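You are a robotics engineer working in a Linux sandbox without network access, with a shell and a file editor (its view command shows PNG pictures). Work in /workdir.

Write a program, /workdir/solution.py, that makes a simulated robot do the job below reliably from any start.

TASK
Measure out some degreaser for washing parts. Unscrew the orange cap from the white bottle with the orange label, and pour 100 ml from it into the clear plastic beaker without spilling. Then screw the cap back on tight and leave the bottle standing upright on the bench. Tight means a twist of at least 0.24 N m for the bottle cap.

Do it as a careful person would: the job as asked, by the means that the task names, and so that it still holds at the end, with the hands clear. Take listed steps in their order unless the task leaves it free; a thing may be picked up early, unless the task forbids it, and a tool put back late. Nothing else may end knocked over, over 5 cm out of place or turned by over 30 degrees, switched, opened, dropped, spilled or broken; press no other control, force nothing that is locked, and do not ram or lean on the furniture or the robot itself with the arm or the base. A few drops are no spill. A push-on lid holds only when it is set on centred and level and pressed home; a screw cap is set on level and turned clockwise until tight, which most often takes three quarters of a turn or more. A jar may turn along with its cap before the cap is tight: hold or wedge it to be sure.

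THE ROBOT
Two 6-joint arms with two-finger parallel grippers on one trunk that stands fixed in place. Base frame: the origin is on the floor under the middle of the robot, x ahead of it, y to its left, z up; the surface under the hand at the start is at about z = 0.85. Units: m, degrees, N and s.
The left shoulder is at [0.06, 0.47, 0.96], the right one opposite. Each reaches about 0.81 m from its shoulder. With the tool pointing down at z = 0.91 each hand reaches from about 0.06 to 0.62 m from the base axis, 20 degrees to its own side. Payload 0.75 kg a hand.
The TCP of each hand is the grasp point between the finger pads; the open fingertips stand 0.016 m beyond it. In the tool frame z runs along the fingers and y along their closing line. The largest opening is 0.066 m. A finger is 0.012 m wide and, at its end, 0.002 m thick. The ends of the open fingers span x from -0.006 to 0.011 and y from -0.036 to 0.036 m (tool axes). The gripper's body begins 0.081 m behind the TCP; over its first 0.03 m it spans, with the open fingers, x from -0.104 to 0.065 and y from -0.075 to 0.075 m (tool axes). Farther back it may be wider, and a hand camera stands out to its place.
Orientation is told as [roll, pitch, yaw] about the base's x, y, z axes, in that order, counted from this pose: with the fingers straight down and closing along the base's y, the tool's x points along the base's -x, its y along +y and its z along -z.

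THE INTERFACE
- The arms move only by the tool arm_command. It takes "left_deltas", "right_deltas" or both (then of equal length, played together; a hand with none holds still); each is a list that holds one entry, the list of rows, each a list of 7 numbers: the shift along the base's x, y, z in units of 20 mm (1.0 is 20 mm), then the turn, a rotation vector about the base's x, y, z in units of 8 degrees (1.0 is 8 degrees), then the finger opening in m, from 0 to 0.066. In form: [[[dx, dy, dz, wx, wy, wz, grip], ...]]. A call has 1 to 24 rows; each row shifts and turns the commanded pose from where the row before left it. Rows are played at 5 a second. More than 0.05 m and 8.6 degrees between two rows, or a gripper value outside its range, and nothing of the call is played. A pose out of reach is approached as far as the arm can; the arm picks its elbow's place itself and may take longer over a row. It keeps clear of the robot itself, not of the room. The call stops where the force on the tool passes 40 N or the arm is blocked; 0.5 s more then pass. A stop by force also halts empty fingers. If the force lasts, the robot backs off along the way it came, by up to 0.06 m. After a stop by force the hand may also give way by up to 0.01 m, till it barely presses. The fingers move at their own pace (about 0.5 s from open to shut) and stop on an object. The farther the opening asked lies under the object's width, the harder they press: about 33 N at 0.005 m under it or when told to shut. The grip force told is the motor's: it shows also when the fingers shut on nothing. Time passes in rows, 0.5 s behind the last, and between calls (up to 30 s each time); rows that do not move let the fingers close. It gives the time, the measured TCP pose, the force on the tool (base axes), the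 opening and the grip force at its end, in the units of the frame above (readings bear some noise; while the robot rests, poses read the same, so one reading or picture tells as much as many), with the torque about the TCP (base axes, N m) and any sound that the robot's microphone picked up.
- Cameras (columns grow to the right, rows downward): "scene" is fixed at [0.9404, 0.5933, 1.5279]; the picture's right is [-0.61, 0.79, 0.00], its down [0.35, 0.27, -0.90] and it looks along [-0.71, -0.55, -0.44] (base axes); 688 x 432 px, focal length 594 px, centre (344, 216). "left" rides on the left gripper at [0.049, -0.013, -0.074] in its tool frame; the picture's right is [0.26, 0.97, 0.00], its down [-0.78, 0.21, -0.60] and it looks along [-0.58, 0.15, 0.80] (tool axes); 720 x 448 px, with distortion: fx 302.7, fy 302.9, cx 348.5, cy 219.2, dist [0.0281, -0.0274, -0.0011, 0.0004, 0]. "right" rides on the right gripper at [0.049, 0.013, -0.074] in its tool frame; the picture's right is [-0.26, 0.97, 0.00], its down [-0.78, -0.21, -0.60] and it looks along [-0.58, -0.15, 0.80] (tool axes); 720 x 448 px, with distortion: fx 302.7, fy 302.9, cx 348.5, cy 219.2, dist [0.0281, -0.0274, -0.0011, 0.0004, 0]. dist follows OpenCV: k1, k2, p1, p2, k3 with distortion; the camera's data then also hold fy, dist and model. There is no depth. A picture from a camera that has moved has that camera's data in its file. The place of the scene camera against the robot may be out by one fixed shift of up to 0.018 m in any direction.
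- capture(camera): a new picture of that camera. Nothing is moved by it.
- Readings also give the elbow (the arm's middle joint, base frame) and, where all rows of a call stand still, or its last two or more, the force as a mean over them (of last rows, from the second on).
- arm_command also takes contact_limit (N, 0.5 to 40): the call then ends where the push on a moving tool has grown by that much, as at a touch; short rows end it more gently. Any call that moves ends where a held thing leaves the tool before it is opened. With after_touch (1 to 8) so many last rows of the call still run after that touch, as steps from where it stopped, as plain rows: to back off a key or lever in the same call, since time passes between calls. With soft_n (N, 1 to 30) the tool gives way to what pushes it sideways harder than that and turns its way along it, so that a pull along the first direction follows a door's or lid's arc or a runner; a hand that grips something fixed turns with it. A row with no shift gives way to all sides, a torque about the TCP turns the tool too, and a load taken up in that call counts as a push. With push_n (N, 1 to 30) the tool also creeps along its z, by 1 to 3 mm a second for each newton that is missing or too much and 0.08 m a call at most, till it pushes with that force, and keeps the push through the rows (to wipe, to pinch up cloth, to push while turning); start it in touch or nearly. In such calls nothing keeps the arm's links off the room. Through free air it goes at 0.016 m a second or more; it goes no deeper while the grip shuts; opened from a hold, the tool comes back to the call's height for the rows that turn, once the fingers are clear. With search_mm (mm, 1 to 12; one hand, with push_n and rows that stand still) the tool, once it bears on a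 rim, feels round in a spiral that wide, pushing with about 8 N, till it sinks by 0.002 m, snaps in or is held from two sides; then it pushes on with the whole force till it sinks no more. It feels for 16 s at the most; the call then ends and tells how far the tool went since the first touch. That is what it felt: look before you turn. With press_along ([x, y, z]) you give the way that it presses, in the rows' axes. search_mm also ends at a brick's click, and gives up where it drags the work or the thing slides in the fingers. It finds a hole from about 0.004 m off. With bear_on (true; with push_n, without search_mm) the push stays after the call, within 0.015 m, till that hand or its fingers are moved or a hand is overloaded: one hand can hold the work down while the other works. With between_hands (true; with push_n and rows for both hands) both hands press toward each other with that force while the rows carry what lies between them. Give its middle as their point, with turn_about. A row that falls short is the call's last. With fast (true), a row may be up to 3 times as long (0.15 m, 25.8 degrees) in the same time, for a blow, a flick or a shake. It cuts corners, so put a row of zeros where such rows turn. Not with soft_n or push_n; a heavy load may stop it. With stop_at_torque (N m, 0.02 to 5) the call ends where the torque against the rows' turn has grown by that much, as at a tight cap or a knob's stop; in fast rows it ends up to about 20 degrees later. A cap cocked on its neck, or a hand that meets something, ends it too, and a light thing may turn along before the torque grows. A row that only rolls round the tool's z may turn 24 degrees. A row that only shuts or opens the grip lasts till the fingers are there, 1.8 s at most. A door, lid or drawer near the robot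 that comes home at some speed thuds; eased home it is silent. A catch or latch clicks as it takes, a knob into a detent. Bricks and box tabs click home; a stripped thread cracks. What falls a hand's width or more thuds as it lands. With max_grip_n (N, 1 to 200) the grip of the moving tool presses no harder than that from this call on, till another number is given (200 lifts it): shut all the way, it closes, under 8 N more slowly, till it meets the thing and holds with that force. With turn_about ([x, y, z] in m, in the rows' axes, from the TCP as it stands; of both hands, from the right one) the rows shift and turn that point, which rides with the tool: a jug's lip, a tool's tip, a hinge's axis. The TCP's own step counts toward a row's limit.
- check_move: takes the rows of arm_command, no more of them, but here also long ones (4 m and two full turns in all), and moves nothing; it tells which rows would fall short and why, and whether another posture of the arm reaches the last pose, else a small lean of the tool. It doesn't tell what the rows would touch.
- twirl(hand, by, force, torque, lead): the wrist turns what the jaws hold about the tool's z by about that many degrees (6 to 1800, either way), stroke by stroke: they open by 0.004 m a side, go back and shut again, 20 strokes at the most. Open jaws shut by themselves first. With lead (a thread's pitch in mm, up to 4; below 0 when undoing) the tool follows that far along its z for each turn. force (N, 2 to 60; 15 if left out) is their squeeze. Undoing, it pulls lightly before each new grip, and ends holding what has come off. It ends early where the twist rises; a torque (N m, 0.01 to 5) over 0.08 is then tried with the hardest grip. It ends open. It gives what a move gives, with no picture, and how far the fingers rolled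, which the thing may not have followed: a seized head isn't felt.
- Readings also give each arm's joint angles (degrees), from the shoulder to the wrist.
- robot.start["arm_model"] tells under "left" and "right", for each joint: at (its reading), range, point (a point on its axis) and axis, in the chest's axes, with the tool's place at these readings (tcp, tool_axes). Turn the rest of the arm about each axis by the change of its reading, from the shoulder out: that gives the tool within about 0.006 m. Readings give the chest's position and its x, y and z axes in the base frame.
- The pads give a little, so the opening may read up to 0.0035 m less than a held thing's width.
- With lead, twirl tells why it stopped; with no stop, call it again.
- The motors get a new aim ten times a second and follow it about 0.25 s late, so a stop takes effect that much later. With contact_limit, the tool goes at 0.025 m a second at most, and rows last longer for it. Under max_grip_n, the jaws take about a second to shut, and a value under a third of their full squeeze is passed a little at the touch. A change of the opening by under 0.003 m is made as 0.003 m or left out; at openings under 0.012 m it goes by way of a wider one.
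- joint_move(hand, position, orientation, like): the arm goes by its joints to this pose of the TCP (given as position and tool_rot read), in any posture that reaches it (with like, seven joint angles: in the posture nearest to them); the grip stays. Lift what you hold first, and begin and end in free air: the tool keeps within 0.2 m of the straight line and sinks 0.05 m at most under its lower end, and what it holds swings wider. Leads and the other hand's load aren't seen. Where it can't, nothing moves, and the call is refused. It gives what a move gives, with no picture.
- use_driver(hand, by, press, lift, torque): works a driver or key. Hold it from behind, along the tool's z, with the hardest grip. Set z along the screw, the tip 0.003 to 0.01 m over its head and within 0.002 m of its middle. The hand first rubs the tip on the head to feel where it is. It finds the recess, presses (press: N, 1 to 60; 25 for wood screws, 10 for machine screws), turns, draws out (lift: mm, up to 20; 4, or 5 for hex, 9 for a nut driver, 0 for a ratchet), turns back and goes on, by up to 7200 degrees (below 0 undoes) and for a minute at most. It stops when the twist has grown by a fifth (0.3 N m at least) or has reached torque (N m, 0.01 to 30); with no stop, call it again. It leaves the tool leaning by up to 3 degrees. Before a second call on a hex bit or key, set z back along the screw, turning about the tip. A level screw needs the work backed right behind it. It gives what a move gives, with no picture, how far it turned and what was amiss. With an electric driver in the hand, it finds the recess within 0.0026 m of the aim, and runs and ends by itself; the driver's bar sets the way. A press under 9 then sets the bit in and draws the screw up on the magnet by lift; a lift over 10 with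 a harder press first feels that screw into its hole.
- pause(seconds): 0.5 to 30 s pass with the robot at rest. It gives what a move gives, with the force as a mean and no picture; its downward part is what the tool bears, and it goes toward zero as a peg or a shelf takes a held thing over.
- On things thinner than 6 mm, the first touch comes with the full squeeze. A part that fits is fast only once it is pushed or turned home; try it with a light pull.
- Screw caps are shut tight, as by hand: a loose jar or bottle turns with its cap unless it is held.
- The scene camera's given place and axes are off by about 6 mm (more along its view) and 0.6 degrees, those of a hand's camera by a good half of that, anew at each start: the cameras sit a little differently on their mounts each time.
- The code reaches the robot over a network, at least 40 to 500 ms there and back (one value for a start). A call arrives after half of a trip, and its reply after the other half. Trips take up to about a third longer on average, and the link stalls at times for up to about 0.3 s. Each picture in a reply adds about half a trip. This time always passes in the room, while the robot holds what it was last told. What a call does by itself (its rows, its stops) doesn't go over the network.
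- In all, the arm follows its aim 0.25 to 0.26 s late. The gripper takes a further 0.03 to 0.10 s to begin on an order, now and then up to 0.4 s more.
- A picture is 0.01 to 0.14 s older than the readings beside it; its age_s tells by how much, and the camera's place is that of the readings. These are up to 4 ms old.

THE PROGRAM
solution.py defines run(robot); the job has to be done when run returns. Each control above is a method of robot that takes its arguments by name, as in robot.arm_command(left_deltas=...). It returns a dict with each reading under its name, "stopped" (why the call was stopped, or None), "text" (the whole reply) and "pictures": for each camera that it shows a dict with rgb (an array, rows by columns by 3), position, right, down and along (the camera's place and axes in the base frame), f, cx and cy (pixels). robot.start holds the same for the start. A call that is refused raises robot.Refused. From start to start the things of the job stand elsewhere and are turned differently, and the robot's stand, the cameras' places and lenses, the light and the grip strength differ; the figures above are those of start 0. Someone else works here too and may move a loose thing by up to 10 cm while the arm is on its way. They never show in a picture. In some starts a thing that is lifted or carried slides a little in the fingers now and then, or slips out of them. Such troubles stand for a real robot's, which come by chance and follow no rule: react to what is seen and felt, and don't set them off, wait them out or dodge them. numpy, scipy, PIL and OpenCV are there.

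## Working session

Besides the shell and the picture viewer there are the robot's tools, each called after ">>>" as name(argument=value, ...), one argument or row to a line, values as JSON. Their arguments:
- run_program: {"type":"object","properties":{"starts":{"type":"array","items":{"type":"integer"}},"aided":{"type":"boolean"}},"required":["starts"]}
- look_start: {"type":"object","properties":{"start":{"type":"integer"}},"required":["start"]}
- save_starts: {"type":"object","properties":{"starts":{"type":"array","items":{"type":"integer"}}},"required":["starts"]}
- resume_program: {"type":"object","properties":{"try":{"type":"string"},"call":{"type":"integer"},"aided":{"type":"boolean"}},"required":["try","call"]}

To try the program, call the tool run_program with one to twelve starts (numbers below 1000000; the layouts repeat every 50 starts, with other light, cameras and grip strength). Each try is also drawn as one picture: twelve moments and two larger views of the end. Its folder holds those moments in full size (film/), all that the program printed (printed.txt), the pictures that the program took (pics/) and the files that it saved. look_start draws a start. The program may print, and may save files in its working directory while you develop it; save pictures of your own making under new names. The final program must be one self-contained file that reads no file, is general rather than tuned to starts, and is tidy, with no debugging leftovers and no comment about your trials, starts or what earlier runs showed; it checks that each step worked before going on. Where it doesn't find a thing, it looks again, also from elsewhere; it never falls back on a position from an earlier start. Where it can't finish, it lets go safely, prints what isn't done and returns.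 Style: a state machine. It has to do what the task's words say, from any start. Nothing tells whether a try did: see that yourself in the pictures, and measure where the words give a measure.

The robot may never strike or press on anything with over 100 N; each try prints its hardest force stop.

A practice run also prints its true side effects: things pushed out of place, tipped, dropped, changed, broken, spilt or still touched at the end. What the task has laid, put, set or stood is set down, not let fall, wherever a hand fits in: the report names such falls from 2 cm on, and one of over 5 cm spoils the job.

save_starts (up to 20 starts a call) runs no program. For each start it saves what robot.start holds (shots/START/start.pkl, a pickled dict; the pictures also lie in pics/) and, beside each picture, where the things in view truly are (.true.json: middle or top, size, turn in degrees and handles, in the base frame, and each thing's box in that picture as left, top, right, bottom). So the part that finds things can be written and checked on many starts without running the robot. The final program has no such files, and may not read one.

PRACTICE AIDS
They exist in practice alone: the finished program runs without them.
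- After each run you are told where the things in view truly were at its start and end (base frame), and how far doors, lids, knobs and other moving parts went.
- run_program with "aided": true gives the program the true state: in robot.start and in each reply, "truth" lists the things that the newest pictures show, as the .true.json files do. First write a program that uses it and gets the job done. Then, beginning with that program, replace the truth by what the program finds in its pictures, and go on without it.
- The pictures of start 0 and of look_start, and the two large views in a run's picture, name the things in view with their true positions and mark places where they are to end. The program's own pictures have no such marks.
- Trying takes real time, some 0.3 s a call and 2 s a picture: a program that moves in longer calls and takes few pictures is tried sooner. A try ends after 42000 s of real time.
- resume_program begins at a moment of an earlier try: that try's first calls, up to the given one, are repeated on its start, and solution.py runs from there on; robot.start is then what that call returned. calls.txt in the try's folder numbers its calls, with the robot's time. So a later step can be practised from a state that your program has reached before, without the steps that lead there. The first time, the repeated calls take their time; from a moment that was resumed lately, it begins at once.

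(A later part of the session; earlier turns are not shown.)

```bash
cd /workdir; sed -n 1,400p src/g_job.py
```

```text
# ---------------------------------------------------------------- the job

WRIST_END, CAP_GRIP, CAP_PLAY, HAND_DIP = 165, 0.001, 0.0025, 0.008
BODY_WIDTHS, BOTTLE_WIDTHS, CAP_WIDTHS = (0.056, 0.0655), (0.022, 0.0655), (0.026, 0.037)
SAFE_TILT, LAST_TILT, PULSE, STOP_LAG = 58.0, 106.0, 5.0, 1.8
HOOK_TILT, HOOK_SHIFT = 8.0, 0.0045
TIGHT, FIRM = 0.29, 0.36
WATCH_RAY = (-0.25, 0.05, 1.0)
WATCHES = (((0.26, 0.34, 1.26), (0.45, 0.03, 0.93)), ((0.30, 0.20, 1.28), (0.45, -0.20, 0.90)),
           ((0.28, 0.40, 1.30), (0.45, 0.18, 0.93)), ((0.38, 0.28, 1.22), (0.42, -0.08, 0.90)))
MOST_VISITS = {"survey": 6, "fetch": 2, "straddle": 8, "regrip": 6, "bring": 24, "unscrew": 6, "seat": 5, "tighten": 7, "let_go": 3}
MOST_POURS = 5


class Job:
    """The state machine. Each state is a method that checks its own work and returns the next state.

    Each arm reads the same spot differently. Places are kept as the right arm reads them.
    """

    def __init__(self, robot):
        self.rig = Rig(robot)
        self.left, self.right = self.rig.left, self.rig.right
        self.visits = Counter()
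        self.bench = BENCH            # its height as the scene camera sees it
        self.bottle = None            # the bottle where it stands, or last stood
        self.beaker_at = None         # the middle of the beaker's rim
        self.edge = None              # the x of the bench's front edge
        self.to_room = np.zeros(3)    # from the right arm's places to the scene camera's
        self.to_left = None           # from the right arm's places to the left arm's
        self.azimuth = None           # from where the right hand holds the standing bottle
        self.held = None              # the bottle in the right tool's frame
        self.girth = None             # the opening with which it was taken; it shrinks as the bottle comes to lean
        self.aloft = self.stood = False  # whether it is off the bench, and whether it has been brought to a stand
        self.cap = None               # the cap in the left tool's frame, told as the bottle that it would close
        self.mouth = None             # the bottle as the left camera last saw it
        self.beaker = None            # the beaker as the left camera last saw it
        self.rim = None               # where the rim has proved to be while pouring
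        self.way = None               # from where the right hand pours
        self.tilt = self.reached = 0.0  # the bottle's tilt now, and when it last poured
        self.dry = 0.0                # the tint of the beaker's wall before anything went in
        self.level = self.volume = 0.0  # what the beaker last showed, and last showed at rest
        self.flow = 0.0
        self.turned, self.idle = 0.0, 0.0  # how far the cap is screwed on, and the twist while it turned freely
        self.opened = self.dosed = self.tight = self.standing = False

    def run(self):
        state = self.survey
        while state:
            name = state.__name__
            self.visits[name] += 1
            if self.visits[name] > MOST_VISITS.get(name, 12):
                self.give_up()
                break
            try:
                state = state()
            except Setback as setback:
                print(f"{name}: {setback}")
                state = self.take_stock
        self.report()

    @property
    def to_pour(self):
        """After too many failed pours the bottle is at least closed again."""
        return not self.dosed and self.visits["carry"] < MOST_POURS

    @property
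    def unmoved(self):
        """Whether the capped bottle stands as it was found. Once carried it may lean, and is no mark to measure from."""
        return not (self.opened or self.aloft or self.stood)

    # ------------------------------------------------------------ looking

    def watch(self, number=0):
        """Takes the left hand up and out of the way, to where it overlooks the bench."""
        eye, point = WATCHES[number]
        goal = gazing(np.array(eye), point, WATCH_RAY, (-1, 0, 0))
        if norm(goal.p - self.left.pose.p) > 0.03:
            self.left.swing_to(goal)

    def park(self):
        """Takes the left hand to its side, first up and back from what it is close to."""
        left, way = self.left, PARK.p - self.left.pose.p
        if norm(way) > 0.04:
            with suppress(Setback):
                left.go(left.pose.shifted(0.2 * way + np.clip(1.09 - left.pose.p[2], 0, 0.06) * UP), 0.02, 0.02, 2)
            left.swing_to(PARK)

    def views(self):
        """Pictures to search in, from ever more places."""
        yield self.rig.scene()
        for number in range(len(WATCHES)):
            self.watch(number)
            yield self.left.look()
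            if number % 2:
                yield self.rig.scene()

    def find_both(self, view, near=None):
        """The capped bottle and the beaker, or None for each. The scene camera tells distance best by the bench's height."""
        bottle, beaker = find_bottle(view) if self.unmoved else None, find_beaker(view, near)
        if view.on_hand:
            return bottle, beaker
        if bottle and beaker:
            self.bench = (bottle.p[2] + beaker.p[2]) / 2
        return bottle and grounded(view, bottle, CAP_MIDDLE, self.bench), beaker and grounded(view, beaker, RIM, self.bench)

    def survey(self):
        self.watch()
        self.stood, bottle, beaker, gap = False, None, None, None
        for view in self.views():
            seen, seen_beaker = self.find_both(view)
            bottle, beaker, gap = bottle or seen, beaker or seen_beaker, gap or seen and edge_gap(view, seen)
            if bottle and beaker and gap:
                self.bottle = Pose([*(bottle.at(CAP_MIDDLE) - self.to_room)[:2], BENCH])
                self.beaker_at, self.edge = beaker.at(RIM) - self.to_room, self.bottle.p[0] - gap
                self.watch()
                return self.approach
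        missing = "the bottle" if bottle is None else "the beaker" if beaker is None else "the bench's edge"
        raise Setback(f"{missing} is not to be seen")

    def look_round(self):
        """Looks where the beaker and the bench's edge are, measured from the bottle. What is hidden is taken to have stayed."""
        measured = False
        for look in (self.rig.scene, self.left.look):
            view = look()
            bottle, beaker = self.find_both(view, self.beaker_at + self.to_room)
            shift = self.to_room
            if bottle and norm((bottle.at(CAP_MIDDLE) - self.bottle.at(CAP_MIDDLE))[:2]) < 0.07:
                shift, gap = (bottle.at(CAP_MIDDLE) - self.bottle.at(CAP_MIDDLE)) * [1, 1, 0], edge_gap(view, bottle)
                if gap and not measured and abs(self.bottle.p[0] - gap - self.edge) < 0.05:
                    self.edge, measured = self.bottle.p[0] - gap, True
            if not view.on_hand:
                self.beaker_at, self.to_room = self.beaker_at + self.to_room - shift, shift
            if beaker:
                self.beaker_at = beaker.at(RIM) - shift
                if measured or not self.unmoved:
                    return

    # ------------------------------------------------------------ taking the bottle

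    def hover(self, azimuth, height, back, within):
        """Brings the right hand to a place by the bottle and looks. Returns how far the top was from where it was thought."""
        cap = self.bottle.at(CAP_MIDDLE)
        goal = side_grip(cap, azimuth, cap[2] - BENCH - CAP_MIDDLE + height, back)
        self.right.go(goal.turned(swing(UP, self.bottle.axis)), 0.02 if back else 0.01, within, 6)
        seen = (track_open_bottle if self.opened else track_bottle)(self.right.look(), self.bottle)
        if seen is None:
            raise Setback("the right hand does not see the bottle")
        self.bottle = seen if back < 0.1 else Pose(seen.at(CAP_MIDDLE) - CAP_MIDDLE * UP)
        return norm(seen.at(CAP_MIDDLE) - cap)

    def approach(self):
        """Looks at the bottle from well before it and chooses the way to it."""
        if self.right.read("joint angles")[5] > 0:
            self.right.flip_to(Pose([0.42, -0.27, 1.11], pointing(28, 0)))
        straight = bearing(self.bottle.p - SHOULDER["right"]) - 8
        self.right.go(side_grip(self.bottle.p, straight, 0.245, 0.2), 0.04, 0.02)
        self.hover(straight, 0.18, 0.2, 0.008)
        if not self.choose_way():
            return self.fetch
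        return self.straddle if self.hover(self.azimuth, 0.175, 0.08, 0.004) < 0.025 else self.approach

    def choose_way(self):
        self.look_round()
        way = berth(self.bottle.p, self.beaker_at)
        if way:
            self.azimuth = way[1]
        return way is not None

    def fetch(self):
        """Where the right hand has no way to the bottle, the left one carries it by its cap to a better place."""
        left, seen = self.left, Pose([*(self.bottle.p + self.to_room)[:2], BENCH])
        shift = (stand_for(self.bottle.p, self.beaker_at, self.edge, self.to_room)[0] - self.bottle.p) * [1, 1, 0]
        axes = cap_grip(seen.p, seen.p + shift)
        left.swing_to(before_cap(seen, axes))
        for back in (0.04, 0.02, 0.0, 0.0):
            seen = self.sight_cap(seen)
            left.go(Pose(seen.at(CAP_TOP - 0.004) - back * axes[:, 2], axes), 0.008, 0.002)
        left.grip(0.0)
        if not left.holds(CAP_WIDTHS):
            raise Setback("the left hand missed the cap")
        left.rise(0.018)
        left.go(left.pose.shifted(shift), 0.012, 0.008)
        left.land()
        self.free_left()
        left.go(left.pose.shifted(-0.06 * axes[:, 2]), 0.015, 0.02, 1)
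        return self.survey

    def straddle(self):
        """The bottle is as wide as the open fingers, so they go round its neck and slide down over the shoulder."""
        if not self.opened and not self.choose_way():
            return self.approach
        miss = self.hover(self.azimuth, 0.175, 0.08, 0.004)
        if miss > 0.012:
            return self.straddle if miss < 0.03 or self.opened else self.approach
        self.hover(self.azimuth, 0.170, 0.0, 0.003)
        for _ in range(3):
            if self.hover(self.azimuth, 0.150, 0.0, 0.0015) < 0.002:
                break
        return self.grasp

    def grasp(self):
        right = self.right
        start, neck = right.pose, self.bottle.at(0.150)
        for drop in (0.023, 0.150 - GRIP_HEIGHT):
            right.go(Pose(neck - drop * UP, start.R), 0.005, 0.003, 3)
        return self.shut_right()

    def over_foot(self):
        """Moves the right hand along its fingers till it is over the bottle's foot, or the foot slides along with it."""
        right, last = self.right, math.inf
        for look in range(4):
            held = find_hold(right.look(), not self.opened)
            blinded = held is None and look == 0  # as by a foot that is drawn up close to the camera
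            miss = -0.02 if blinded else held.p[2] + HAND_DIP if held else 0.0
            if not 0.01 < abs(miss) < last - 0.003:
                break
            right.nudge(miss * heading(bearing(right.pose.axis)), pace=0.004)
            last = math.inf if blinded else abs(miss)

    def regrip(self):
        """The bottle has slid in the fingers and may lean. Now that it stands they right it, open and follow it down."""
        print("the bottle has slid in the fingers")
        right = self.right
        self.over_foot()
        goal = right.pose.shifted((self.bottle.p[2] + GRIP_HEIGHT + 0.003 - right.pose.p[2]) * UP)
        right.ease(0.008)
        right.grip(OPEN)
        right.go(goal, 0.005, 0.003, 3)
        return self.shut_right()

    def shut_right(self):
        """Takes hold. A bottle that stands too deep between the fingers reads narrower than it did."""
        right, girth, self.held, self.girth = self.right, self.girth or 0.0, None, None
        right.ease(0.008)
        right.grip(0.0)
        if not right.holds(BODY_WIDTHS) or right.width < girth - 0.003 or right.pose.p[2] > self.bottle.p[2] + GOOD_GRIP:
            raise Setback("the right hand has no good hold of the bottle")
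        self.girth = right.width
        self.note_standing()
        return self.bring

    def note_standing(self):
        """Takes the bottle to stand on the bench between the right fingers."""
        pose, floor = self.right.pose, self.bottle.p[2]
        self.aloft, self.held = False, grip_at(pose.p[2] - floor)
        self.bottle = Pose([*(pose @ self.held).p[:2], floor], self.bottle.R)

    def check_hold(self):
        """Whether the right fingers are still on the bottle's body. Up on its shoulder, their opening tells how high."""
        if not self.right.holds(BOTTLE_WIDTHS):
            raise Setback("the bottle is not in the right hand")
        if not self.right.holds(BODY_WIDTHS):
            self.held = grip_at(np.interp(self.right.width, (0.030, BODY_WIDTHS[0]), (0.168, 0.140)))
        return self.right.holds(BODY_WIDTHS)

    def need_hold(self):
        if not self.check_hold() or self.held.p[0] > HIGHEST_GRIP:
            raise Setback("the bottle has slid down too far")

    # ------------------------------------------------------------ moving the bottle

    def clearance(self, tool):
        """How far the right hand and the bottle in it would be from the beaker."""
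        return gap_to(self.beaker_at, tool.place(np.vstack([HAND_SHAPE, self.held.place(surface(BODY))])))

    def lift(self):
        """Takes the bottle off the bench. Far out the shoulder is too weak for that, so the bottle is slid in first."""
        arm, height, self.aloft = self.right, self.right.pose.p[2], True
        for _ in range(7):
            inward = bearing(SHOULDER["right"] - arm.pose.p)
            ways = [0.016 * heading(inward + off) for off in (0, 25, -25, 50, -50)]
            ways = [way for way in ways if self.clearance(arm.pose.shifted(way)) > 0.01
                    and (way[0] > -0.003 or arm.pose.p[0] + way[0] > self.edge + LEAST_GAP)]
            while (strain(arm.pose) < 1 or not ways) and arm.aim.p[2] - arm.pose.p[2] < 0.06:
                if not arm.nudge(0.012 * UP, pace=0.006):
                    break
                if arm.pose.p[2] > height + 0.008:
                    return
            self.need_hold()
            if not ways:
                break
            arm.ease(0.03)
            arm.nudge(ways[0], pace=0.004)
        raise Setback("the right arm does not lift the bottle")

    def haul(self, goal, pace):
        """Carries the bottle through free air. The stretched arm's friction may read as a push, so a stop is not final."""
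        for _ in range(3):
            with suppress(Setback):
                return self.right.go(goal, pace, 0.008, 3)
            self.check_hold()
            pace = 0.006
        self.right.go(goal, pace, 0.008, 3)

    def bring(self):
        """Stands the bottle where the left hand reaches its top from above."""
        self.look_round()
        to_left = self.to_room if self.to_left is None else self.to_left
        place, azimuth = stand_for(self.bottle.p, self.beaker_at, self.edge, to_left)
        inside = self.bottle.p[0] > self.edge + LEAST_GAP - 0.006 and stretch_to(self.bottle.p + to_left) < MOST_STRETCH + 0.01
        if self.stood and inside and self.clearance(holding(self.bottle, self.azimuth, self.held)) > 0.003:
            place, azimuth = self.bottle.p, self.azimuth
        shift = (place - self.bottle.p) * [1, 1, 0]
        if norm(shift) > 0.005 and not self.aloft:
            self.lift()
        if self.aloft:
            self.bottle = self.bottle.turned(turn((azimuth - self.azimuth) * UP)).shifted(shift)
            self.azimuth = azimuth
            self.set_down()
            slid = self.held.p[0] > GOOD_GRIP or self.right.width < self.girth - 0.0018
            return self.regrip if slid else self.bring
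        if not self.opened:
            return self.centre
        return self.carry if self.to_pour else self.offer

    def set_down(self):
        """Carries the bottle to its stand, just over the bench or high where the beaker is in the way, and lands it."""
        self.check_hold()
        start, low = self.right.pose, holding(self.bottle.shifted(0.02 * UP), self.azimuth, self.held)
        if start.p[2] > low.p[2] + 0.04 or min(map(self.clearance, between(start, low, 8))) < 0.012:
            high = low.shifted((RIM + 0.02) * UP)
            self.haul(start.shifted(max(high.p[2] - start.p[2], 0) * UP), 0.01)
            self.haul(high, 0.015)
            self.haul(low.shifted(0.025 * UP), 0.008)
        else:
            self.haul(low, 0.015)
        self.right.land()
        self.check_hold()
        self.note_standing()
        self.stood = True

    # ------------------------------------------------------------ taking the cap off

    def in_line(self, bottle, height):
        """The left tool's pose on the bottle's axis at some height, rolled as it is now."""
        now = self.left.pose
        return Pose(bottle.at(height), swing(now.axis, -bottle.axis) @ now.R)

    def sight_cap(self, guess):
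        seen = track_cap(self.left.look(), guess)
        if seen is None:
            raise Setback("the left hand does not see the cap")
        self.mouth = seen
        return seen

    def centre(self):
        """Brings the open left hand over the cap."""
        place = np.r_[(self.bottle.p + (self.to_room if self.to_left is None else self.to_left))[:2], BENCH]
        azimuth = bearing(place - SHOULDER["left"])
        self.left.swing_to(Pose(place + (CAP_TOP + 0.075) * UP - 0.02 * heading(azimuth), pointing(azimuth, 82)))
        seen = self.sight_cap(Pose(place))
        known, self.to_left = self.to_left is not None, seen.at(CAP_TOP) - CAP_TOP * UP - self.bottle.p
        if not known and room("left", self.in_line(seen, CAP_TOP + 0.04)) < 12:
            self.stood = False
            return self.bring
        self.left.go(self.in_line(seen, CAP_TOP + 0.04), 0.015, 0.004)
        return self.unscrew if self.to_pour else self.retake

    def close_in(self):
        """Gets the open left fingers round the cap, deep enough to keep it but short of the ring under it."""
        left, seen = self.left, self.mouth
        for tries_left in reversed(range(9)):
            seen = self.sight_cap(seen)
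            goal = self.in_line(seen, CAP_TOP + CAP_GRIP)
            miss = left.pose.inverse.place(goal.p)
            slack = 1 if tries_left > 1 else 2
            if miss[2] > 0.027:
                left.go(self.in_line(seen, CAP_TOP + 0.022), 0.01, 0.003)
            elif abs(miss[2]) > slack * CAP_PLAY or norm(miss[:2]) > 0.005 or angle(goal.axis, left.pose.axis) > slack * 1.3:
                left.settle(goal, 0.002)
            elif norm(miss[:2]) > slack * 0.0015:
                left.steer(goal.p - left.pose.p)
            else:
                return seen
        raise Setback("the left hand does not get round the cap")

    def take_cap(self, wrist):
        """Shuts the left hand on the cap, along the bottle's axis and with the wrist at some angle."""
        left, self.cap = self.left, None
        if left.opening != OPEN:
            left.grip(OPEN)
        left.roll(left.wrist - wrist)
        seen = self.close_in()
        cap = left.pose.inverse @ seen
        left.grip(0.0)
        if not left.holds(CAP_WIDTHS):
            raise Setback("the left hand missed the cap")
        self.cap = cap

    def pull_cap(self):
        """Lifts the cap gently. Where it holds on to the bottle, the hand goes back down."""
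        left = self.left
        start, bottle_height = left.pose, self.right.pose.p[2]
        for _ in range(8):
            left.nudge(-0.008 * start.axis, pace=0.004)
            if self.right.pose.p[2] > bottle_height + 0.004 or not left.holds(CAP_WIDTHS):
                break
```

```bash
cd /workdir; sed -n 400,800p src/g_job.py
```

```text
                break
            if left.pose.p[2] > start.p[2] + 0.02:
                self.opened, self.mouth = True, start @ self.cap
                self.sight_mouth(0.008)
                left.go(left.pose.shifted(0.04 * UP), 0.015, 0.015)
                return True
        if left.holds(CAP_WIDTHS):
            left.go(start, 0.005, 0.002)
        return False

    def unscrew(self):
        """Turns the cap as far as the wrist goes. If it doesn't come off then, it gets another turn."""
        self.take_cap(-WRIST_END)
        self.left.roll(-2 * WRIST_END, -0.0025, 15)
        if not self.pull_cap():
            return self.unscrew
        return self.carry if self.to_pour else self.offer

    def past_cap(self, settle=0.5):
        """A picture of the left camera, with the cap in the fingers masked out. Notes where the cap has shifted."""
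        view = self.left.look(settle)
        if not self.left.holds(CAP_WIDTHS):
            raise Setback("the cap is not in the left hand")
        fingers, view.hidden = view.hidden, np.zeros_like(view.hidden)
        cap, (sure,) = refind(view, view.tool @ self.cap, loose_cap, CAP_MIDDLE, 0.003, 1.0)
        if sure > 0.5:
            self.cap = self.cap.shifted(view.tool.inverse.place(cap.at(CAP_MIDDLE)) - self.cap.at(CAP_MIDDLE))
        if sure < 0.7:
            other, (surer,) = refind(view, view.tool @ self.cap, loose_cap, CAP_MIDDLE, 0.012, 20)
            if surer > max(sure + 0.05, 0.65):
                cap, self.cap = other, view.tool.inverse @ other
        view.hidden = fingers
        view.hide(cap.place(surface(CAP)), 2)
        return view

    def sight_mouth(self, slide):
        seen = track_open_bottle(self.past_cap(), self.mouth, slide)
        if seen is None:
            raise Setback("the left hand does not see the open bottle")
        self.mouth = seen

    # ------------------------------------------------------------ pouring

    def over_beaker(self, tilt, rise=0.0):
        return tipped(self.rim, self.way, tilt, self.held).shifted(rise * UP)

    def carry(self):
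        """Takes the open bottle upright to a place over the beaker."""
        self.left.swing_to(PARK)
        self.look_round()
        self.rim = np.array([*self.beaker_at[:2], self.bottle.p[2] + RIM])
        self.way = pour_way(self.rim, self.held, self.edge)
        self.lift()
        start, goal = self.right.pose, self.over_beaker(0, 0.035)
        self.haul(Pose([*(start.p - 0.015 * unit(start.p - SHOULDER["right"]))[:2], goal.p[2]], start.R), 0.01)
        self.need_hold()
        self.haul(goal, 0.015)
        return self.take_aim

    def sight_beaker(self, view, still):
        """Finds the beaker anew. If it is farther off than 'still' it has been moved, and the rim's place follows."""
        seen = track_beaker(view, self.beaker)
        if seen is None:
            raise Setback("the left hand does not see the beaker")
        shift, self.beaker = (seen.at(RIM) - self.beaker.at(RIM)) * [1, 1, 0], seen
        if norm(shift) > still:
            self.rim, self.beaker_at, self.dry = self.rim + shift, self.beaker_at + shift, 0.0
        return norm(shift) > still

    def sight_spout(self, view, *slides):
        """Measures the rim's place from the bottle's mouth, if the picture shows it."""
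        read, level = self.right.pose @ self.held, swing(UP, self.beaker.axis)
        guess = read.turned(level, self.rim).shifted(self.beaker.at(RIM) - self.rim)
        for slide in slides if view.shows(view.project(guess.at(MOUTH)), 15) else ():
            seen, (ring, white, *_) = refind(view, guess, open_bottle, MOUTH, slide)
            if ring > 0.7 and white > 0.5:
                self.rim = read.at(MOUTH) - level.T @ (seen.at(MOUTH) - self.beaker.at(RIM))
                return True
        return False

    def take_aim(self):
        """Tilts the bottle short of pouring and sets it over the beaker, as one picture shows both."""
        self.beaker = Pose([*(self.beaker_at + self.to_room)[:2], BENCH])
        self.left.swing_to(lookout(self.beaker.at(0.075), 0.37, 36))
        if self.sight_beaker(self.past_cap(), 0.045):
            return self.follow_beaker
        for tilt in (20, 40, SAFE_TILT):
            self.tilt = tilt
            self.right.go(self.over_beaker(tilt, 0.025), 0.012, 0.008, 2)
        self.held = find_hold(self.right.look(), False) or self.held
        self.need_hold()
        sightings, still = 0, 0.015
        for elevation in (30, 37, 25, 33):
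            view = self.past_cap()
            if self.sight_beaker(view, still):
                return self.follow_beaker
            if self.sight_spout(view, *((0.015, 0.04) if sightings else (0.06, 0.025))):
                self.right.go(self.over_beaker(self.tilt), 0.008, 0.004)
                sightings, still = sightings + 1, 0.015
                if sightings == 2:
                    break
            else:
                self.left.go(lookout(self.beaker.at(0.075), 0.35, elevation), 0.012, 0.006)
                still = 0.03
        if not sightings:
            raise Setback("the left hand does not see the bottle's mouth")
        self.left.go(lookout(self.beaker.at(0.035), 0.27, 33), 0.012, 0.006)
        view = self.past_cap()
        if self.sight_beaker(view, 0.03):
            raise Setback("the beaker was moved")
        if self.level:
            return self.resume
        self.dry = wall_tint(view, self.beaker)
        return self.pour

    def follow_beaker(self):
        print("the beaker was moved")
        self.set_upright()
        self.park()
        self.way = pour_way(self.rim, self.held, self.edge)
        self.haul(self.over_beaker(0, 0.035), 0.012)
        return self.take_aim

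    def tip(self, tilt):
        """Rolls the bottle to some tilt and keeps its mouth over the beaker."""
        miss = self.over_beaker(tilt).p - self.right.pose.p
        spin, self.tilt = (self.tilt - tilt) * self.right.aim.axis, tilt
        if not self.right.nudge(miss * (norm(miss) > 0.005), spin, 0.01):
            raise Setback("the right arm was stopped while pouring")

    def rock(self, spins):
        """Tilts the bottle by the wrist alone, by so many degrees in each row."""
        if not self.right.follow([(np.zeros(3), -spin * self.right.aim.axis) for spin in spins]):
            raise Setback("the right arm was stopped while pouring")
        self.tilt += sum(spins)

    def gauge(self):
        """Reads the level, and keeps track of the beaker and the bottle's mouth."""
        view = self.past_cap(0)
        self.need_hold()
        if self.sight_beaker(view, 0.012):
            raise Setback("the beaker was moved")
        volume = volume_of(wall_tint(view, self.beaker) - self.dry)
        self.level = volume or self.level
        self.sight_spout(view, 0.012, 0.035)
        return volume

    def pour(self):
        """Tilts on while the level rises too slowly. The stream makes waves, so it is stopped well short of the dose."""
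        marks, unread = [], 0
        now = tipped_at = self.rig.time
        while self.tilt < LAST_TILT:
            volume = self.gauge()
            tilt = self.reached = self.tilt
            cycle, now = self.rig.time - now, self.rig.time
            unread = unread + 1 if marks and not volume else 0
            self.flow = 8.0
            if volume:
                marks = [mark for mark in marks if mark[0] > now - 6.5] + [(now, volume)]
                if len(marks) > 2:
                    times, volumes = np.transpose(marks)
                    self.flow, volume = np.polyfit(times - now, volumes, 1)
            if unread > 1 or volume + (STOP_LAG + cycle) * np.clip(self.flow, 3.5, 10) > DOSE - 8:
                self.rock([-PULSE / 2] * 2)
                return self.top_up
            if not marks:
                tilt, tipped_at = tilt + max((88 - tilt) / 8, min(0.6 * cycle, 1.1)), now
            elif self.flow < 2.4 and now > tipped_at + 5:
                tilt, tipped_at = tilt + 1, now
            self.tip(tilt)
        raise Setback("the bottle gives no more")

    def resume(self):
        """Goes on with a pour that was broken off, from a little short of its tilt."""
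        goal, self.flow = self.reached - PULSE - 1.5, 0.0
        while self.tilt < goal:
            self.tip(min(self.tilt + 4, goal))
            self.gauge()
        return self.top_up

    def top_up(self):
        """Reads the calm level and adds what is missing in pulses. 'gain' is what a pulse of full length is thought to give."""
        gain, share = 3.2 * np.clip(self.flow, 4, 10), 0.0
        for _ in range(14):
            self.rig.call("pause", seconds=2.0)
            volume = self.gauge()
            if volume < self.volume - 15:
                raise Setback("the level is not to be read")
            if share:
                gain = max(0.6 * (volume - self.volume) / share, 0.5 * gain)
            self.volume, missing = volume, DOSE - volume
            if missing < 2:
                self.dosed = True
                return self.put_back
            if missing > 40:
                self.tip(self.tilt + PULSE)
                return self.pour
            self.tip(self.tilt + np.clip((missing - gain) / 18, 0.3 * (gain < missing), 1))
            rows = int(np.clip(16 * missing / max(gain, 7) - 2, 0, 14))
            share, self.reached = (rows + 2) / 16, self.tilt + PULSE
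            self.rock([PULSE / 5] * 5 + [0] * rows + [-PULSE / 5] * 5)
        raise Setback("the level does not reach the dose")

    def set_upright(self):
        for tilt in (75, 66, SAFE_TILT, 40, 20, 0):
            if tilt < self.tilt:
                self.right.go(self.over_beaker(tilt, min(0.001 * (85 - tilt), 0.03)), 0.012, 0.008, 2)
                self.tilt = tilt

    def put_back(self):
        self.set_upright()
        self.park()
        return self.bring

    # ------------------------------------------------------------ putting the cap on

    def over_mouth(self, lift):
        """The left tool's pose with the cap in line with the bottle and so far over its seat."""
        cap = self.left.pose @ self.cap
        tool = self.left.pose.turned(swing(cap.axis, self.mouth.axis), cap.at(CAP_MIDDLE))
        return tool.shifted(self.mouth.at(CAP_MIDDLE + lift) - cap.at(CAP_MIDDLE))

    def cap_gap(self):
        """How high the cap in the left hand is over its seat."""
        return float((self.left.pose @ self.cap).at(CAP_MIDDLE)[2] - self.mouth.at(CAP_MIDDLE)[2])

    def offer(self):
        """Brings the cap over the mouth, with the wrist wound back. Each further try looks from another side."""
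        left, self.mouth = self.left, Pose(self.bottle.p + self.to_left)
        azimuth = bearing(self.mouth.p - SHOULDER["left"])
        aside = 0.02 * heading(110 * self.visits["offer"]) * (self.visits["offer"] > 1)
        left.swing_to(Pose(self.mouth.at(CAP_TOP + 0.075) - 0.015 * heading(azimuth) + aside, pointing(azimuth, 82, -WRIST_END + 15)))
        left.roll(left.wrist - WRIST_END)
        self.sight_mouth(0.03)
        left.go(self.over_mouth(0.045), 0.012, 0.004)
        self.sight_mouth(0.008)
        self.to_left = self.mouth.at(CAP_TOP) - CAP_TOP * UP - self.bottle.p
        return self.seat

    def hook(self, low):
        """Lowers the cap aslant, with its skirt beyond one side of the neck, draws it back against the neck and levels it."""
        left = self.left
        goal = self.over_mouth(0.022)
        goal = goal.turned(turn(HOOK_TILT * np.cross(UP, low)), (goal @ self.cap).at(CAP[0][0])).shifted(HOOK_SHIFT * low)
        left.go(goal, 0.008, 0.002)
        left.steer(goal.p - left.pose.p)
        left.nudge((0.007 - self.cap_gap()) * UP, pace=0.003)
        left.rub(-0.010 * low, 0.003)
        goal = self.over_mouth(self.cap_gap() - 0.008)
        left.nudge(goal.p - left.pose.p, turn_of(goal.R @ left.pose.R.T), 0.003)

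    def seat(self):
        """Gets the cap down over the neck. Where it stays on the rim, the next try is from another side."""
        left = self.left
        for attempt in range(3):
            left.go(self.over_mouth(0.028), 0.008, 0.002)
            self.sight_mouth(0.005)
            self.hook(heading(bearing(left.pose.p - SHOULDER["left"]) + 90 + 120 * attempt))
            self.past_cap()
            if self.cap_gap() < 0.0075:
                self.opened, self.turned = False, 0.0
                askew = norm(self.cap.at(CAP_MIDDLE)[:2]) > 0.003 or angle(self.cap.axis, -UP) > 4
                return self.retake if askew else self.tighten
            left.rise(0.012)
        raise Setback("the cap does not go onto the neck")

    def retake(self):
        self.take_cap(WRIST_END)
        self.left.ease(-0.002)
        return self.tighten

    def tighten(self):
        """Screws the cap down till the twist rises, then on in small steps till it is firm or the wrist is at its end."""
        left, start, free = self.left, self.left.wrist, True
        if not self.turned:
            left.roll(40, 0.0004)
            self.idle = float(np.clip(left.twist, 0.03, 0.08))
            free = left.roll(160, 0.0015, 14, stop_at_torque=0.2)
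        if free:
            left.roll(left.wrist + WRIST_END - 12, 0.0008, 2.5, stop_at_torque=0.12)
        twists, twist = [0.0], 0.0
        while left.wrist > -WRIST_END - 5 and twist < FIRM and len(twists) < 20:
            left.roll(1.5)
            twists.append(left.twist - self.idle)
            twist = np.mean(twists[-2:])
        self.turned += start - left.wrist
        if not left.holds(CAP_WIDTHS):
            raise Setback("the left hand slipped off the cap")
        if twist > (TIGHT if len(twists) == 20 else FIRM):
            if self.turned < 150 and self.visits["seat"] < 3:
                print("the cap has jammed on its thread")
                return self.unscrew
            self.tight = True
            return self.let_go
        if max(twists) < 0.1 and self.pull_cap():
            print("the cap has not taken its thread")
            return self.offer
        return self.retake

    # ------------------------------------------------------------ letting go

    def free_left(self):
        """Opens the left hand and takes it up from the bottle."""
        left, self.cap = self.left, None
        left.grip(OPEN)
        if left.pose.p[2] < BENCH + CAP_TOP + 0.06:
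            left.go(left.pose.shifted(0.06 * UP), 0.012, 0.01)

    def raise_right(self, height):
        """Opens the right hand and lets it slide up the bottle to some height over its foot."""
        self.right.grip(OPEN)
        self.right.rise(self.bottle.p[2] + height - self.right.pose.p[2])
        self.held = None

    def withdraw_right(self):
        right = self.right
        if norm((right.pose.p - self.bottle.p)[:2]) < 0.06:
            self.raise_right(0.163)
            right.go(right.pose.shifted(0.03 * UP - 0.1 * right.pose.axis), 0.015, 0.03, 1)

    def let_go(self):
        """The open right fingers still rub on the bottle, so the left hand holds it down while they slide off upward."""
        with suppress(Setback):
            self.raise_right(0.138)
        self.free_left()
        self.withdraw_right()
        seen = self.sight_cap(Pose(self.bottle.p + self.to_left))
        self.standing = angle(seen.axis, UP) < 15
        self.left.swing_to(PARK)
        return None

    # ------------------------------------------------------------ setbacks

    def take_stock(self):
        """Stops any flow, sees what each hand still holds and goes on with what is left to do."""
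        left, right = self.left, self.right
        if self.held and right.opening == 0 and not right.holds(BOTTLE_WIDTHS):
            print("the bottle has slipped from the right hand")
            self.bottle = Pose([*right.pose.p[:2], self.bottle.p[2]])
            self.held, self.aloft, self.stood, self.tilt = None, False, False, 0.0
        if self.tilt > 70:
            self.rock([-4] * 3)
        self.set_upright()
        if self.tight:
            return self.let_go
        if self.opened and not left.holds(CAP_WIDTHS):
            print("the cap has slipped from the left hand")
            return self.give_up
        if not self.opened:
            if self.held is None and left.holds(CAP_WIDTHS):
                left.land()
            self.free_left()
        if self.held:
            return self.put_back if right.opening == 0 else self.shut_right
        if self.bottle:
            self.withdraw_right()
        return self.straddle if self.opened else self.survey

    def lay_cap(self):
        left, rest = self.left, np.array([self.edge + 0.1, 0.33, BENCH])
        azimuth = bearing(rest - SHOULDER["left"])
        left.go(left.pose.shifted(0.05 * UP), 0.012, 0.015)
        left.swing_to(Pose(rest + 0.2 * UP, pointing(azimuth, 88)))
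        left.go(Pose(rest + 0.06 * UP, pointing(azimuth, 88)), 0.015, 0.008)
        left.land()
        left.ease(0.012)

    def give_up(self):
        """Sets down what the hands hold and takes them away."""
        with suppress(Setback):
            if self.aloft:
                self.put_back()
        with suppress(Setback):
            if self.aloft:
                self.set_down()
        with suppress(Setback):
            if self.opened and self.left.holds(CAP_WIDTHS):
                self.lay_cap()
        with suppress(Setback):
            if self.held and not self.aloft:
                self.raise_right(0.138)
        with suppress(Setback):
            self.free_left()
            self.park()
        with suppress(Setback):
            if self.bottle and not self.held:
                self.withdraw_right()

    def report(self):
        checks = ((self.dosed, f"the dose is not poured (about {self.level:.0f} ml are in the beaker)"),
                  (self.volume < 1.1 * DOSE, f"too much was poured (about {self.volume:.0f} ml)"),
                  (self.tight, "the cap is not screwed back on tight"),
                  (self.standing, "the bottle was not seen standing free"))
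        faults = [text for good, text in checks if not good]
        print("Not done: " + "; ".join(faults) if faults else f"Done: about {self.volume:.0f} ml poured, cap tight, bottle standing")


def run(robot):
    Job(robot).run()
```

```bash
cd /workdir; cat dev/t37.py; cat dev/hook.py; cat dev/mock.py; cat dev/ed.py
```

```text
import glob
exec(''.join(open(f).read() for f in sorted(glob.glob('/workdir/src/*.py'))))
np.set_printoptions(precision=3,suppress=True,linewidth=200)
B=np.vstack([surface(BODY)[::9],surface(NECK)[::9]])
def d(a,b):
    m=np.linalg.norm(a[:,None]-b[None],axis=2); i,k=np.unravel_index(m.argmin(),m.shape); return m.min(),i,k
held=grip_at(.09)
for edge,xs in((.23,(.31,.38,.45,.50)),(.28,(.36,.45,.55)),(.33,(.42,.52,.59))):
  for x in xs:
    row=[]
    for y in (-.30,-.22,-.16,-.10,-.04,.03):
        rim=np.array([x,y,BENCH+RIM]); way=pour_way(rim,held,edge); foot=rim-RIM*UP
        R=[tipped(rim,way,t,held).shifted(r*UP) for t,r in((0,.035),(20,.025),(40,.025),(58,.02),(75,0),(95,0))]
        def pts(rs): return np.vstack([np.vstack([r.place(HAND_SHAPE),(r@held).place(B)]) for r in rs])
        far=lookout(foot+.075*UP,.37,36); near=lookout(foot+.035*UP,.27,33)
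        a=d(far.place(HAND_SHAPE),pts(R[:4]))[0]; b=d(near.place(HAND_SHAPE),pts(R[3:]))[0]; c=d(near.place(HAND_SHAPE),pts(R[:3]))[0]
        row.append(f'{a*1e3:4.0f}/{b*1e3:3.0f}/{c*1e3:3.0f} e{joints_for("left",far)[3]:.0f},{joints_for("left",near)[3]:.0f}')
    print(edge,x,*row,sep=' | ')
s=eval(open(sorted(glob.glob('runs/053_start26/state_*'),key=lambda s:int(s.split('_')[-1][:-4]))[9]).read()); j=s['job']; print(s['tag'])
p=pose_at('right',np.array(s['readings']['right_joint angles'])); g=lookout(np.r_[(j['beaker_at']+j['to_room'])[:2],BENCH+.075],.37,36)
m,i,k=d(g.place(HAND_SHAPE),p.place(HAND_SHAPE)); print(m,HAND_SHAPE[i],HAND_SHAPE[k],p.p,p.axis,g.p,g.axis,j['way'])


# ======== dev hook
import pickle, time, builtins
_log=open('log.txt','w')
def say(*a): builtins.print(*a,file=_log,flush=True)
def print(*a): say('PRINT',*a); builtins.print(JOB.rig.n,*a)
np.set_printoptions(precision=4, suppress=True, linewidth=220)
TRUTH={}; PICS=[0]; HEARD=set()
_call=Rig.call
def call(self,name,**a):
    try: r=_call(self,name,**a)
    except Setback as e: say('  !! refused',e); raise
    self.n=getattr(self,'n',0)+1
    if name=='capture': PICS[0]+=1
    if 'truth' in r: TRUTH.update({t['name']:t for t in r['truth']})
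    if r.get('stopped') or 'out of reach' in r['text']: say(f'  [{self.n}] !!',name,[l for l in r['text'].split('\n') if 'stop' in l or 'reach' in l])
    for l in r['text'].split('\n'):
        if any(w in l for w in('sound','heard','microph')): say(f'  [{self.n}] ~~',l)
    return r
Rig.call=call
def tr():
    return ' '.join(f"{n[-3:]}={TRUTH[n]['centre']}/{TRUTH[n]['tilt']}/{TRUTH[n]['yaw']:.0f}" for n in ('degreaser bottle','bottle cap','wash beaker') if n in TRUTH)
def st(arm): return f"{arm.side} p={arm.pose.p} aim-p={np.round((arm.aim.p-arm.pose.p)*1000)} w={arm.width} q={arm.read('joint angles')}"
def log(job,*a): say(f"[{getattr(job.rig,'n',0)} t={job.rig.readings['time_s']}]",*a)
def lit(v):
    if isinstance(v,Pose): return f'Pose({v.p.tolist()},{v.R.tolist()})'
    if isinstance(v,np.ndarray): return f'np.array({np.round(v.astype(float),3).tolist() if v.size>100 else v.tolist()})'.replace('nan','np.nan')
    if isinstance(v,(np.floating,np.bool_,np.integer)): return repr(v.item())
    if isinstance(v,(list,tuple)): return '['+','.join(map(lit,v))+']'
    if isinstance(v,Counter): return f'Counter({dict(v)})'
    if isinstance(v,dict): return '{'+','.join(f'{k!r}:{lit(x)}' for k,x in v.items())+'}'
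    return repr(v) if isinstance(v,(int,float,str,bool)) else 'None'
def save(job,tag):
    d={'job':{k:v for k,v in vars(job).items() if k not in('rig','left','right')},'n':job.rig.n,'tag':tag}
    for a in(job.left,job.right): d[a.side]={k:v for k,v in vars(a).items() if k!='rig'}
    d['readings']={k:v for k,v in job.rig.readings.items() if k.startswith(('left_','right_','time_s'))}
    open(f'state_{job.rig.n}.txt','w').write(lit(d))
    say(f'== {job.rig.n} t={job.rig.readings["time_s"]} {tag}')
def wrap(name,after=None,state=False):
    f=getattr(Job,name)
    def g(self,*a,**k):
        if state: save(self,name)
        try: r=f(self,*a,**k)
        except Setback as e:
            if state: log(self,'SETBACK',e,st(self.left),st(self.right),tr())
            raise
        if after and after(self,r): log(self,name,after(self,r))
        return r
    g.__name__=name; setattr(Job,name,g)
RESUME=None
def job_for(robot):
    global JOB
    if RESUME: robot.start={**RESUME['readings'],**robot.start}
    j=JOB=Job(robot); j.rig.n=0
    if 'truth' in robot.start: TRUTH.update({t['name']:t for t in robot.start['truth']})
    if RESUME:
        vars(j).update(RESUME['job']); vars(j.left).update(RESUME['left']); vars(j.right).update(RESUME['right']); j.rig.n=RESUME['n']
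        first=getattr(j,RESUME['tag']); real=j.survey
        def survey(): del j.survey; return first
        j.survey=survey
    return j
for _n in 'survey approach fetch straddle grasp regrip bring centre unscrew carry take_aim follow_beaker pour resume top_up put_back offer seat retake tighten let_go take_stock give_up'.split(): wrap(_n,None,True)
wrap('survey',lambda j,r:f'{j.bottle.p} {j.beaker_at} {tr()}')
wrap('hover',lambda j,r:f'err={r*1000:.1f} cap={j.bottle.at(CAP_MIDDLE)} ax={j.bottle.axis[:2]} {tr()}')
wrap('look_round',lambda j,r:f'{j.beaker_at} to_room={j.to_room} bench={j.bench:.4f} edge={j.edge:.3f} gap={j.bottle.p[0]-j.edge:.3f} {tr()}')
wrap('note_standing',lambda j,r:f'held={j.held.p[0]*1000:.1f} b={j.bottle.p} {st(j.right)} {tr()}')
wrap('haul',lambda j,r:st(j.right))
wrap('sight_spout',lambda j,r:f'{r} sup={np.round(SUP[-1],2)} pic={PICS[0]}' if not r or j.tilt<60 else '')
wrap('sight_cap',lambda j,r:f'in tool {j.left.pose.inverse.place(r.at(CAP_TOP))*1000} {(j.left.pose.R.T@r.axis)[:2]} cam={j.left.camera_known:.2f} sup={np.round(SUP[-1],2)} {st(j.left)}')
wrap('take_cap',lambda j,r:f'{st(j.left)} gf={j.left.read("grip_force")} {tr()}')
wrap('sight_mouth',lambda j,r:f'cap {j.cap.at(CAP_TOP)*1000} {j.cap.axis[:2]} mouth in cap {(j.left.pose@j.cap).inverse.place(j.mouth.at(MOUTH))*1000} {((j.left.pose@j.cap).R.T@j.mouth.axis)[:2]} {tr()}')
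wrap('gauge',lambda j,r:f'tilt {j.tilt:.1f}/{angle((j.right.pose@j.held).axis,UP):.1f} V={r:.1f} sup={np.round(SUP[-1],2)} cap={np.round(j.cap.at(CAP_TOP)*1000,1)} edge={EDGE[-1]:.4f} off={np.round(1000*(j.right.pose.p-j.over_beaker(j.tilt).p))} rim={j.rim} w={j.right.width}')
wrap('lift',lambda j,r:st(j.right))
wrap('hook',lambda j,r:f'gap={j.cap_gap()*1000:.1f} {st(j.left)}')
wrap('pull_cap',lambda j,r:f'{r} {st(j.left)}')
wrap('tighten',lambda j,r:f'turned={j.turned:.0f} idle={j.idle:.2f} {np.round(TW[-20:],2)} w={j.left.width} {tr()}')
wrap('take_aim',lambda j,r:f'way={j.way:.0f} rim={j.rim} dry={np.round(np.nanmedian(j.dry,1)[::14],2) if np.ndim(j.dry) else 0} {tr()}')
RATIO=[0];EDGE=[0];TW=[]
SUP=[0]
_rf=refind
def refind(*a,**k):
    r=_rf(*a,**k); SUP.append(r[1]); return r
_vo=volume_of
def volume_of(tint):
    v=_vo(tint); t=tint[:,np.isfinite(tint).all(0)]
    EDGE.append((-gaussian_filter1d(np.median(t,1),4,order=1,mode="nearest")*(LEVELS>POOL_FLOOR+.003)).max())
    np.save(f'tint_{JOB.rig.n}.npy',tint.astype(np.float16)); return v
_roll=Arm.roll
def roll(self,d,*a,**k):
    r=_roll(self,d,*a,**k)
    if self.side=='left' and d==1.5: TW.append(self.twist)
    return r
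Arm.roll=roll
_land=Arm.land
def land(self):
    a=st(self); _land(self); say('   land from',a[:60],'to',st(self)[:60])
Arm.land=land
def run(robot): job_for(robot).run()
def par(h):
    t=-h.p@h.axis; return f'h={t*1000:.1f} at={np.round(h.at(t)*1000,1)} lean={np.degrees(h.axis[2]):.1f} side={np.degrees(h.axis[1]):.1f}'
_fh=find_hold
def find_hold(v,capped):
    r=_fh(v,capped); log(JOB,'find_hold',r and (par(r),np.round([support(v,v.tool@r,[c]) for c in held_bottle(v,v.tool@r,capped)],2)),'was',par(JOB.held),'w',JOB.right.width,JOB.girth); return r
"""crude kinematic mock: python dev/mock.py  (tests state logic only)"""
import glob,sys,random
SRC=open(sys.argv[1]).read() if len(sys.argv)>1 else ''.join(open(f).read() for f in sorted(glob.glob('/workdir/src/*.py')))
exec(SRC)
exec(open('/workdir/dev/util.py').read())
class Robot:
    class Refused(Exception): pass
    def __init__(s,b,k,faults,fill=85.,seed=0):
        s.rng=random.Random(seed); s.f=faults; s.t=0; s.n=0
        s.aim={'left':Pose([.3,.47,1.16],DOWN),'right':Pose([.28,-.215,1.15],DOWN)}; s.pose=dict(s.aim); s.w={'left':.066,'right':.066}; s.open=dict(s.w)
        s.b=Pose([*b[:2],BENCH]); s.k=Pose([*k[:2],BENCH]); s.inR=s.inL=None; s.on=True; s.thread=270.; s.cap=s.b; s.V=0; s.onset=fill; s.tw=0; s.q6=0; s.up=True
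        s.start=s.read(); s.edge=min(b[0],k[0])-.09
    def read(s,stopped=None):
        r={'time_s':s.t,'stopped':stopped,'text':''}
        for h,p in s.pose.items():
            q=joints_for(h,p); q=np.zeros(7) if q is None else q
            if h=='right' and s.up: q[5]=100
            r.update({h+'_position':p.p.tolist(),h+'_tool_rot':told(p.R),h+'_gripper_width':s.w[h],h+'_grip_force':0 if s.open[h] else 33,h+'_joint angles':q.tolist(),h+'_ft_torque':(-s.tw*p.axis).tolist(),h+'_ft_force':[0,0,0]})
        return r
    def tick(s,dt):
        s.t+=dt; over=angle(s.b.axis,UP)-s.onset-s.V/17
        if over>0 and not s.on: s.V+=min(dt*.5*(17*over)**1.5/56,17*over)
    def step(s,h,aim):
        old=s.pose[h]; s.aim[h]=aim; p=aim.shifted(-.015*UP if (s.inR if h=='right' else 0) else 0)
        if h=='right' and s.inR:
            p=p.shifted(max(BENCH-(p@s.inR).p[2],0)*UP) if angle((p@s.inR).axis,UP)<20 else p; s.b=p@s.inR
        if h=='left' and s.inL:
            d=turn_of(p.R@old.R.T)@p.axis; c=p@s.inL
            if not s.on and norm((c.at(.18)-s.b.at(.18))[:2])<.006 and c.p[2]<s.b.p[2]+.004: s.on,s.thread=True,0
            if s.on and not s.inR: p=p.shifted(max(BENCH-c.p[2],0)*UP); s.b=p@s.inL
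            elif s.on:
                s.thread=max(s.thread+d,0); s.tw=.05+min(max(s.thread-262,0)*.02,.55)*(d>=0); s.thread=min(s.thread,290)
                if s.thread<30 and c.p[2]>s.b.p[2]+.01: s.on=False
                else: p=p.shifted((s.b.p[2]-c.p[2])*UP) if s.thread>=30 or c.p[2]<s.b.p[2] else p
            else: p=p.shifted(max(BENCH-c.at(.175)[2],0)*UP)
            s.cap=p@s.inL
        if s.on and not(s.inL): s.cap=s.b
        s.pose[h]=p
    def fault(s,name): return s.rng.random()<s.f.get(name,0)
    def arm_command(s,left_deltas=None,right_deltas=None,stop_at_torque=None):
        h,rows=('left',left_deltas[0]) if left_deltas else('right',right_deltas[0]); assert 1<=len(rows)<=24; tw=s.tw
        if s.fault('stop'): s.aim[h]=s.pose[h]; return s.read('force')
        for r in rows:
            r=np.array(r); spin=r[3:6]*8; pure=norm(np.cross(spin,s.aim[h].axis))<.5
            assert norm(r[:3])*.02<=.0501 and norm(spin)<=(24 if pure else 8.6),r
            s.step(h,s.aim[h].turned(turn(spin)).shifted(r[:3]*.02)); s.tick(.2)
            if r[6]!=s.open[h]:
                s.open[h]=s.w[h]=r[6]; p=s.pose[h]
                if h=='right':
                    s.inR=None
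                    if not r[6] and norm(p.p-s.b.at(.09))<.025: s.inR=p.inverse@s.b; s.w[h]=.063
                else:
                    s.inL=None; s.tw=0
                    if not r[6] and norm(p.p-s.cap.at(.188))<.012: s.inL=p.inverse@s.cap; s.w[h]=.032
            if stop_at_torque and s.tw>tw+stop_at_torque: s.aim[h]=s.pose[h]; return s.read('torque')
        if s.inR and s.b.p[2]>BENCH+.005 and angle(s.b.axis,UP)<10:
            if s.fault('slide'): s.inR=s.inR.shifted(-.012*s.inR.axis)
            if s.b.p[2]<BENCH+.04 and s.fault('drop'): s.inR=None; s.w['right']=0; s.b=Pose([*s.b.p[:2],BENCH]); s.cap=s.b if s.on else s.cap
        if s.inL and not s.on and s.fault('capdrop'): s.inL=None; s.w['left']=0; s.cap=Pose([.4,.3,BENCH-.175])
        if s.fault('move') and not s.V: s.k=s.k.shifted(.06*heading(s.rng.uniform(-170,-10)))
        s.tick(.7); return s.read()
    def pause(s,seconds): s.tick(seconds+.2); return s.read()
    def joint_move(s,hand,position,orientation,like):
        if s.fault('refuse'): raise s.Refused('no way')
        s.step(hand,Pose(position,Rotation.from_euler('xyz',orientation,degrees=True).as_matrix()@DOWN)); s.tick(3); s.up=s.up and hand!='right'; return s.read()
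    def capture(s,camera):
        s.tick(.8); r=s.read(); p=s.pose.get(camera); eye=[.94,.59,1.53] if p is None else p.place(CAMERA)
        A=np.eye(3) if p is None else (p.R@np.array([[.256,.9667,0],[-.7762,.2055,-.596],[-.5763,.1526,.803]]).T).T
        r['pictures']={camera:dict(rgb=np.zeros((448,720,3),np.uint8),position=np.array(eye),right=A[0],down=A[1],along=A[2],f=302.,cx=348,cy=219)}; return r
def blind(): return W.fault('blind')
def find_bottle(v): return W.b if W.on and not blind() else None
def find_beaker(v,near=None): return None if blind() else W.k
def track_beaker(v,g): return None if blind() else W.k
def refind(v,g,model,pivot,slide=0,lean=0):
    if model is loose_cap: return W.cap,[.8]
    n=2 if getattr(model,"func",model) is closed_bottle or from_below(v,W.b) else 3
    return (W.k if model is beaker else W.b),[0 if blind() else .9]*n
def find_hold(v,capped): return W.inR
def camera_error(v,t): return np.zeros(3),.9
def edge_gap(v,foot): return None if blind() else foot.p[0]-W.edge
def wall_tint(v,p): return 0.
def volume_of(t):
    v=W.V+W.rng.gauss(0,5 if angle(W.b.axis,UP)-W.onset-W.V/17>0 else 1); return v if W.V>25 and not blind() else 0.
out=[]
def print(*a): out.append(' '.join(map(str,a)))
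import builtins
for name,f in (('none',{}),('slide',{'slide':.08}),('drop',{'drop':.05}),('capdrop',{'capdrop':.02}),('move',{'move':.01}),('blind',{'blind':.02}),('stop',{'stop':.01}),('refuse',{'refuse':.3}),('fetch',{})):
    res=[]
    for seed in range(int(sys.argv[2]) if len(sys.argv)>2 else 4):
        t=truth(seed+3); b=np.array(t['degreaser bottle']['centre']); b=b if name!='fetch' else np.array([.6,.14,0])
        W=Robot(b,t['wash beaker']['centre'],f,76+3*(seed%5),seed); out.clear(); run(W)
        res.append(f"V={W.V:.0f} th={W.thread*W.on:.0f} t={W.t:.0f} n={len(out)-1}"+('' if out[-1].startswith('Done') else ' FAIL '+' | '.join(x[:60] for x in out[-3:])))
    builtins.print(name,*res,sep='; ')
def sub(f,pairs):
    s=open(f).read()
    for a,b in pairs:
        assert s.count(a)==1,(f,a,s.count(a))
        s=s.replace(a,b)
    open(f,'w').write(s)
def between(f,a,b,new):
    s=open(f).read(); i=s.index(a); j=s.index(b,i); open(f,'w').write(s[:i]+new+s[j:])
```

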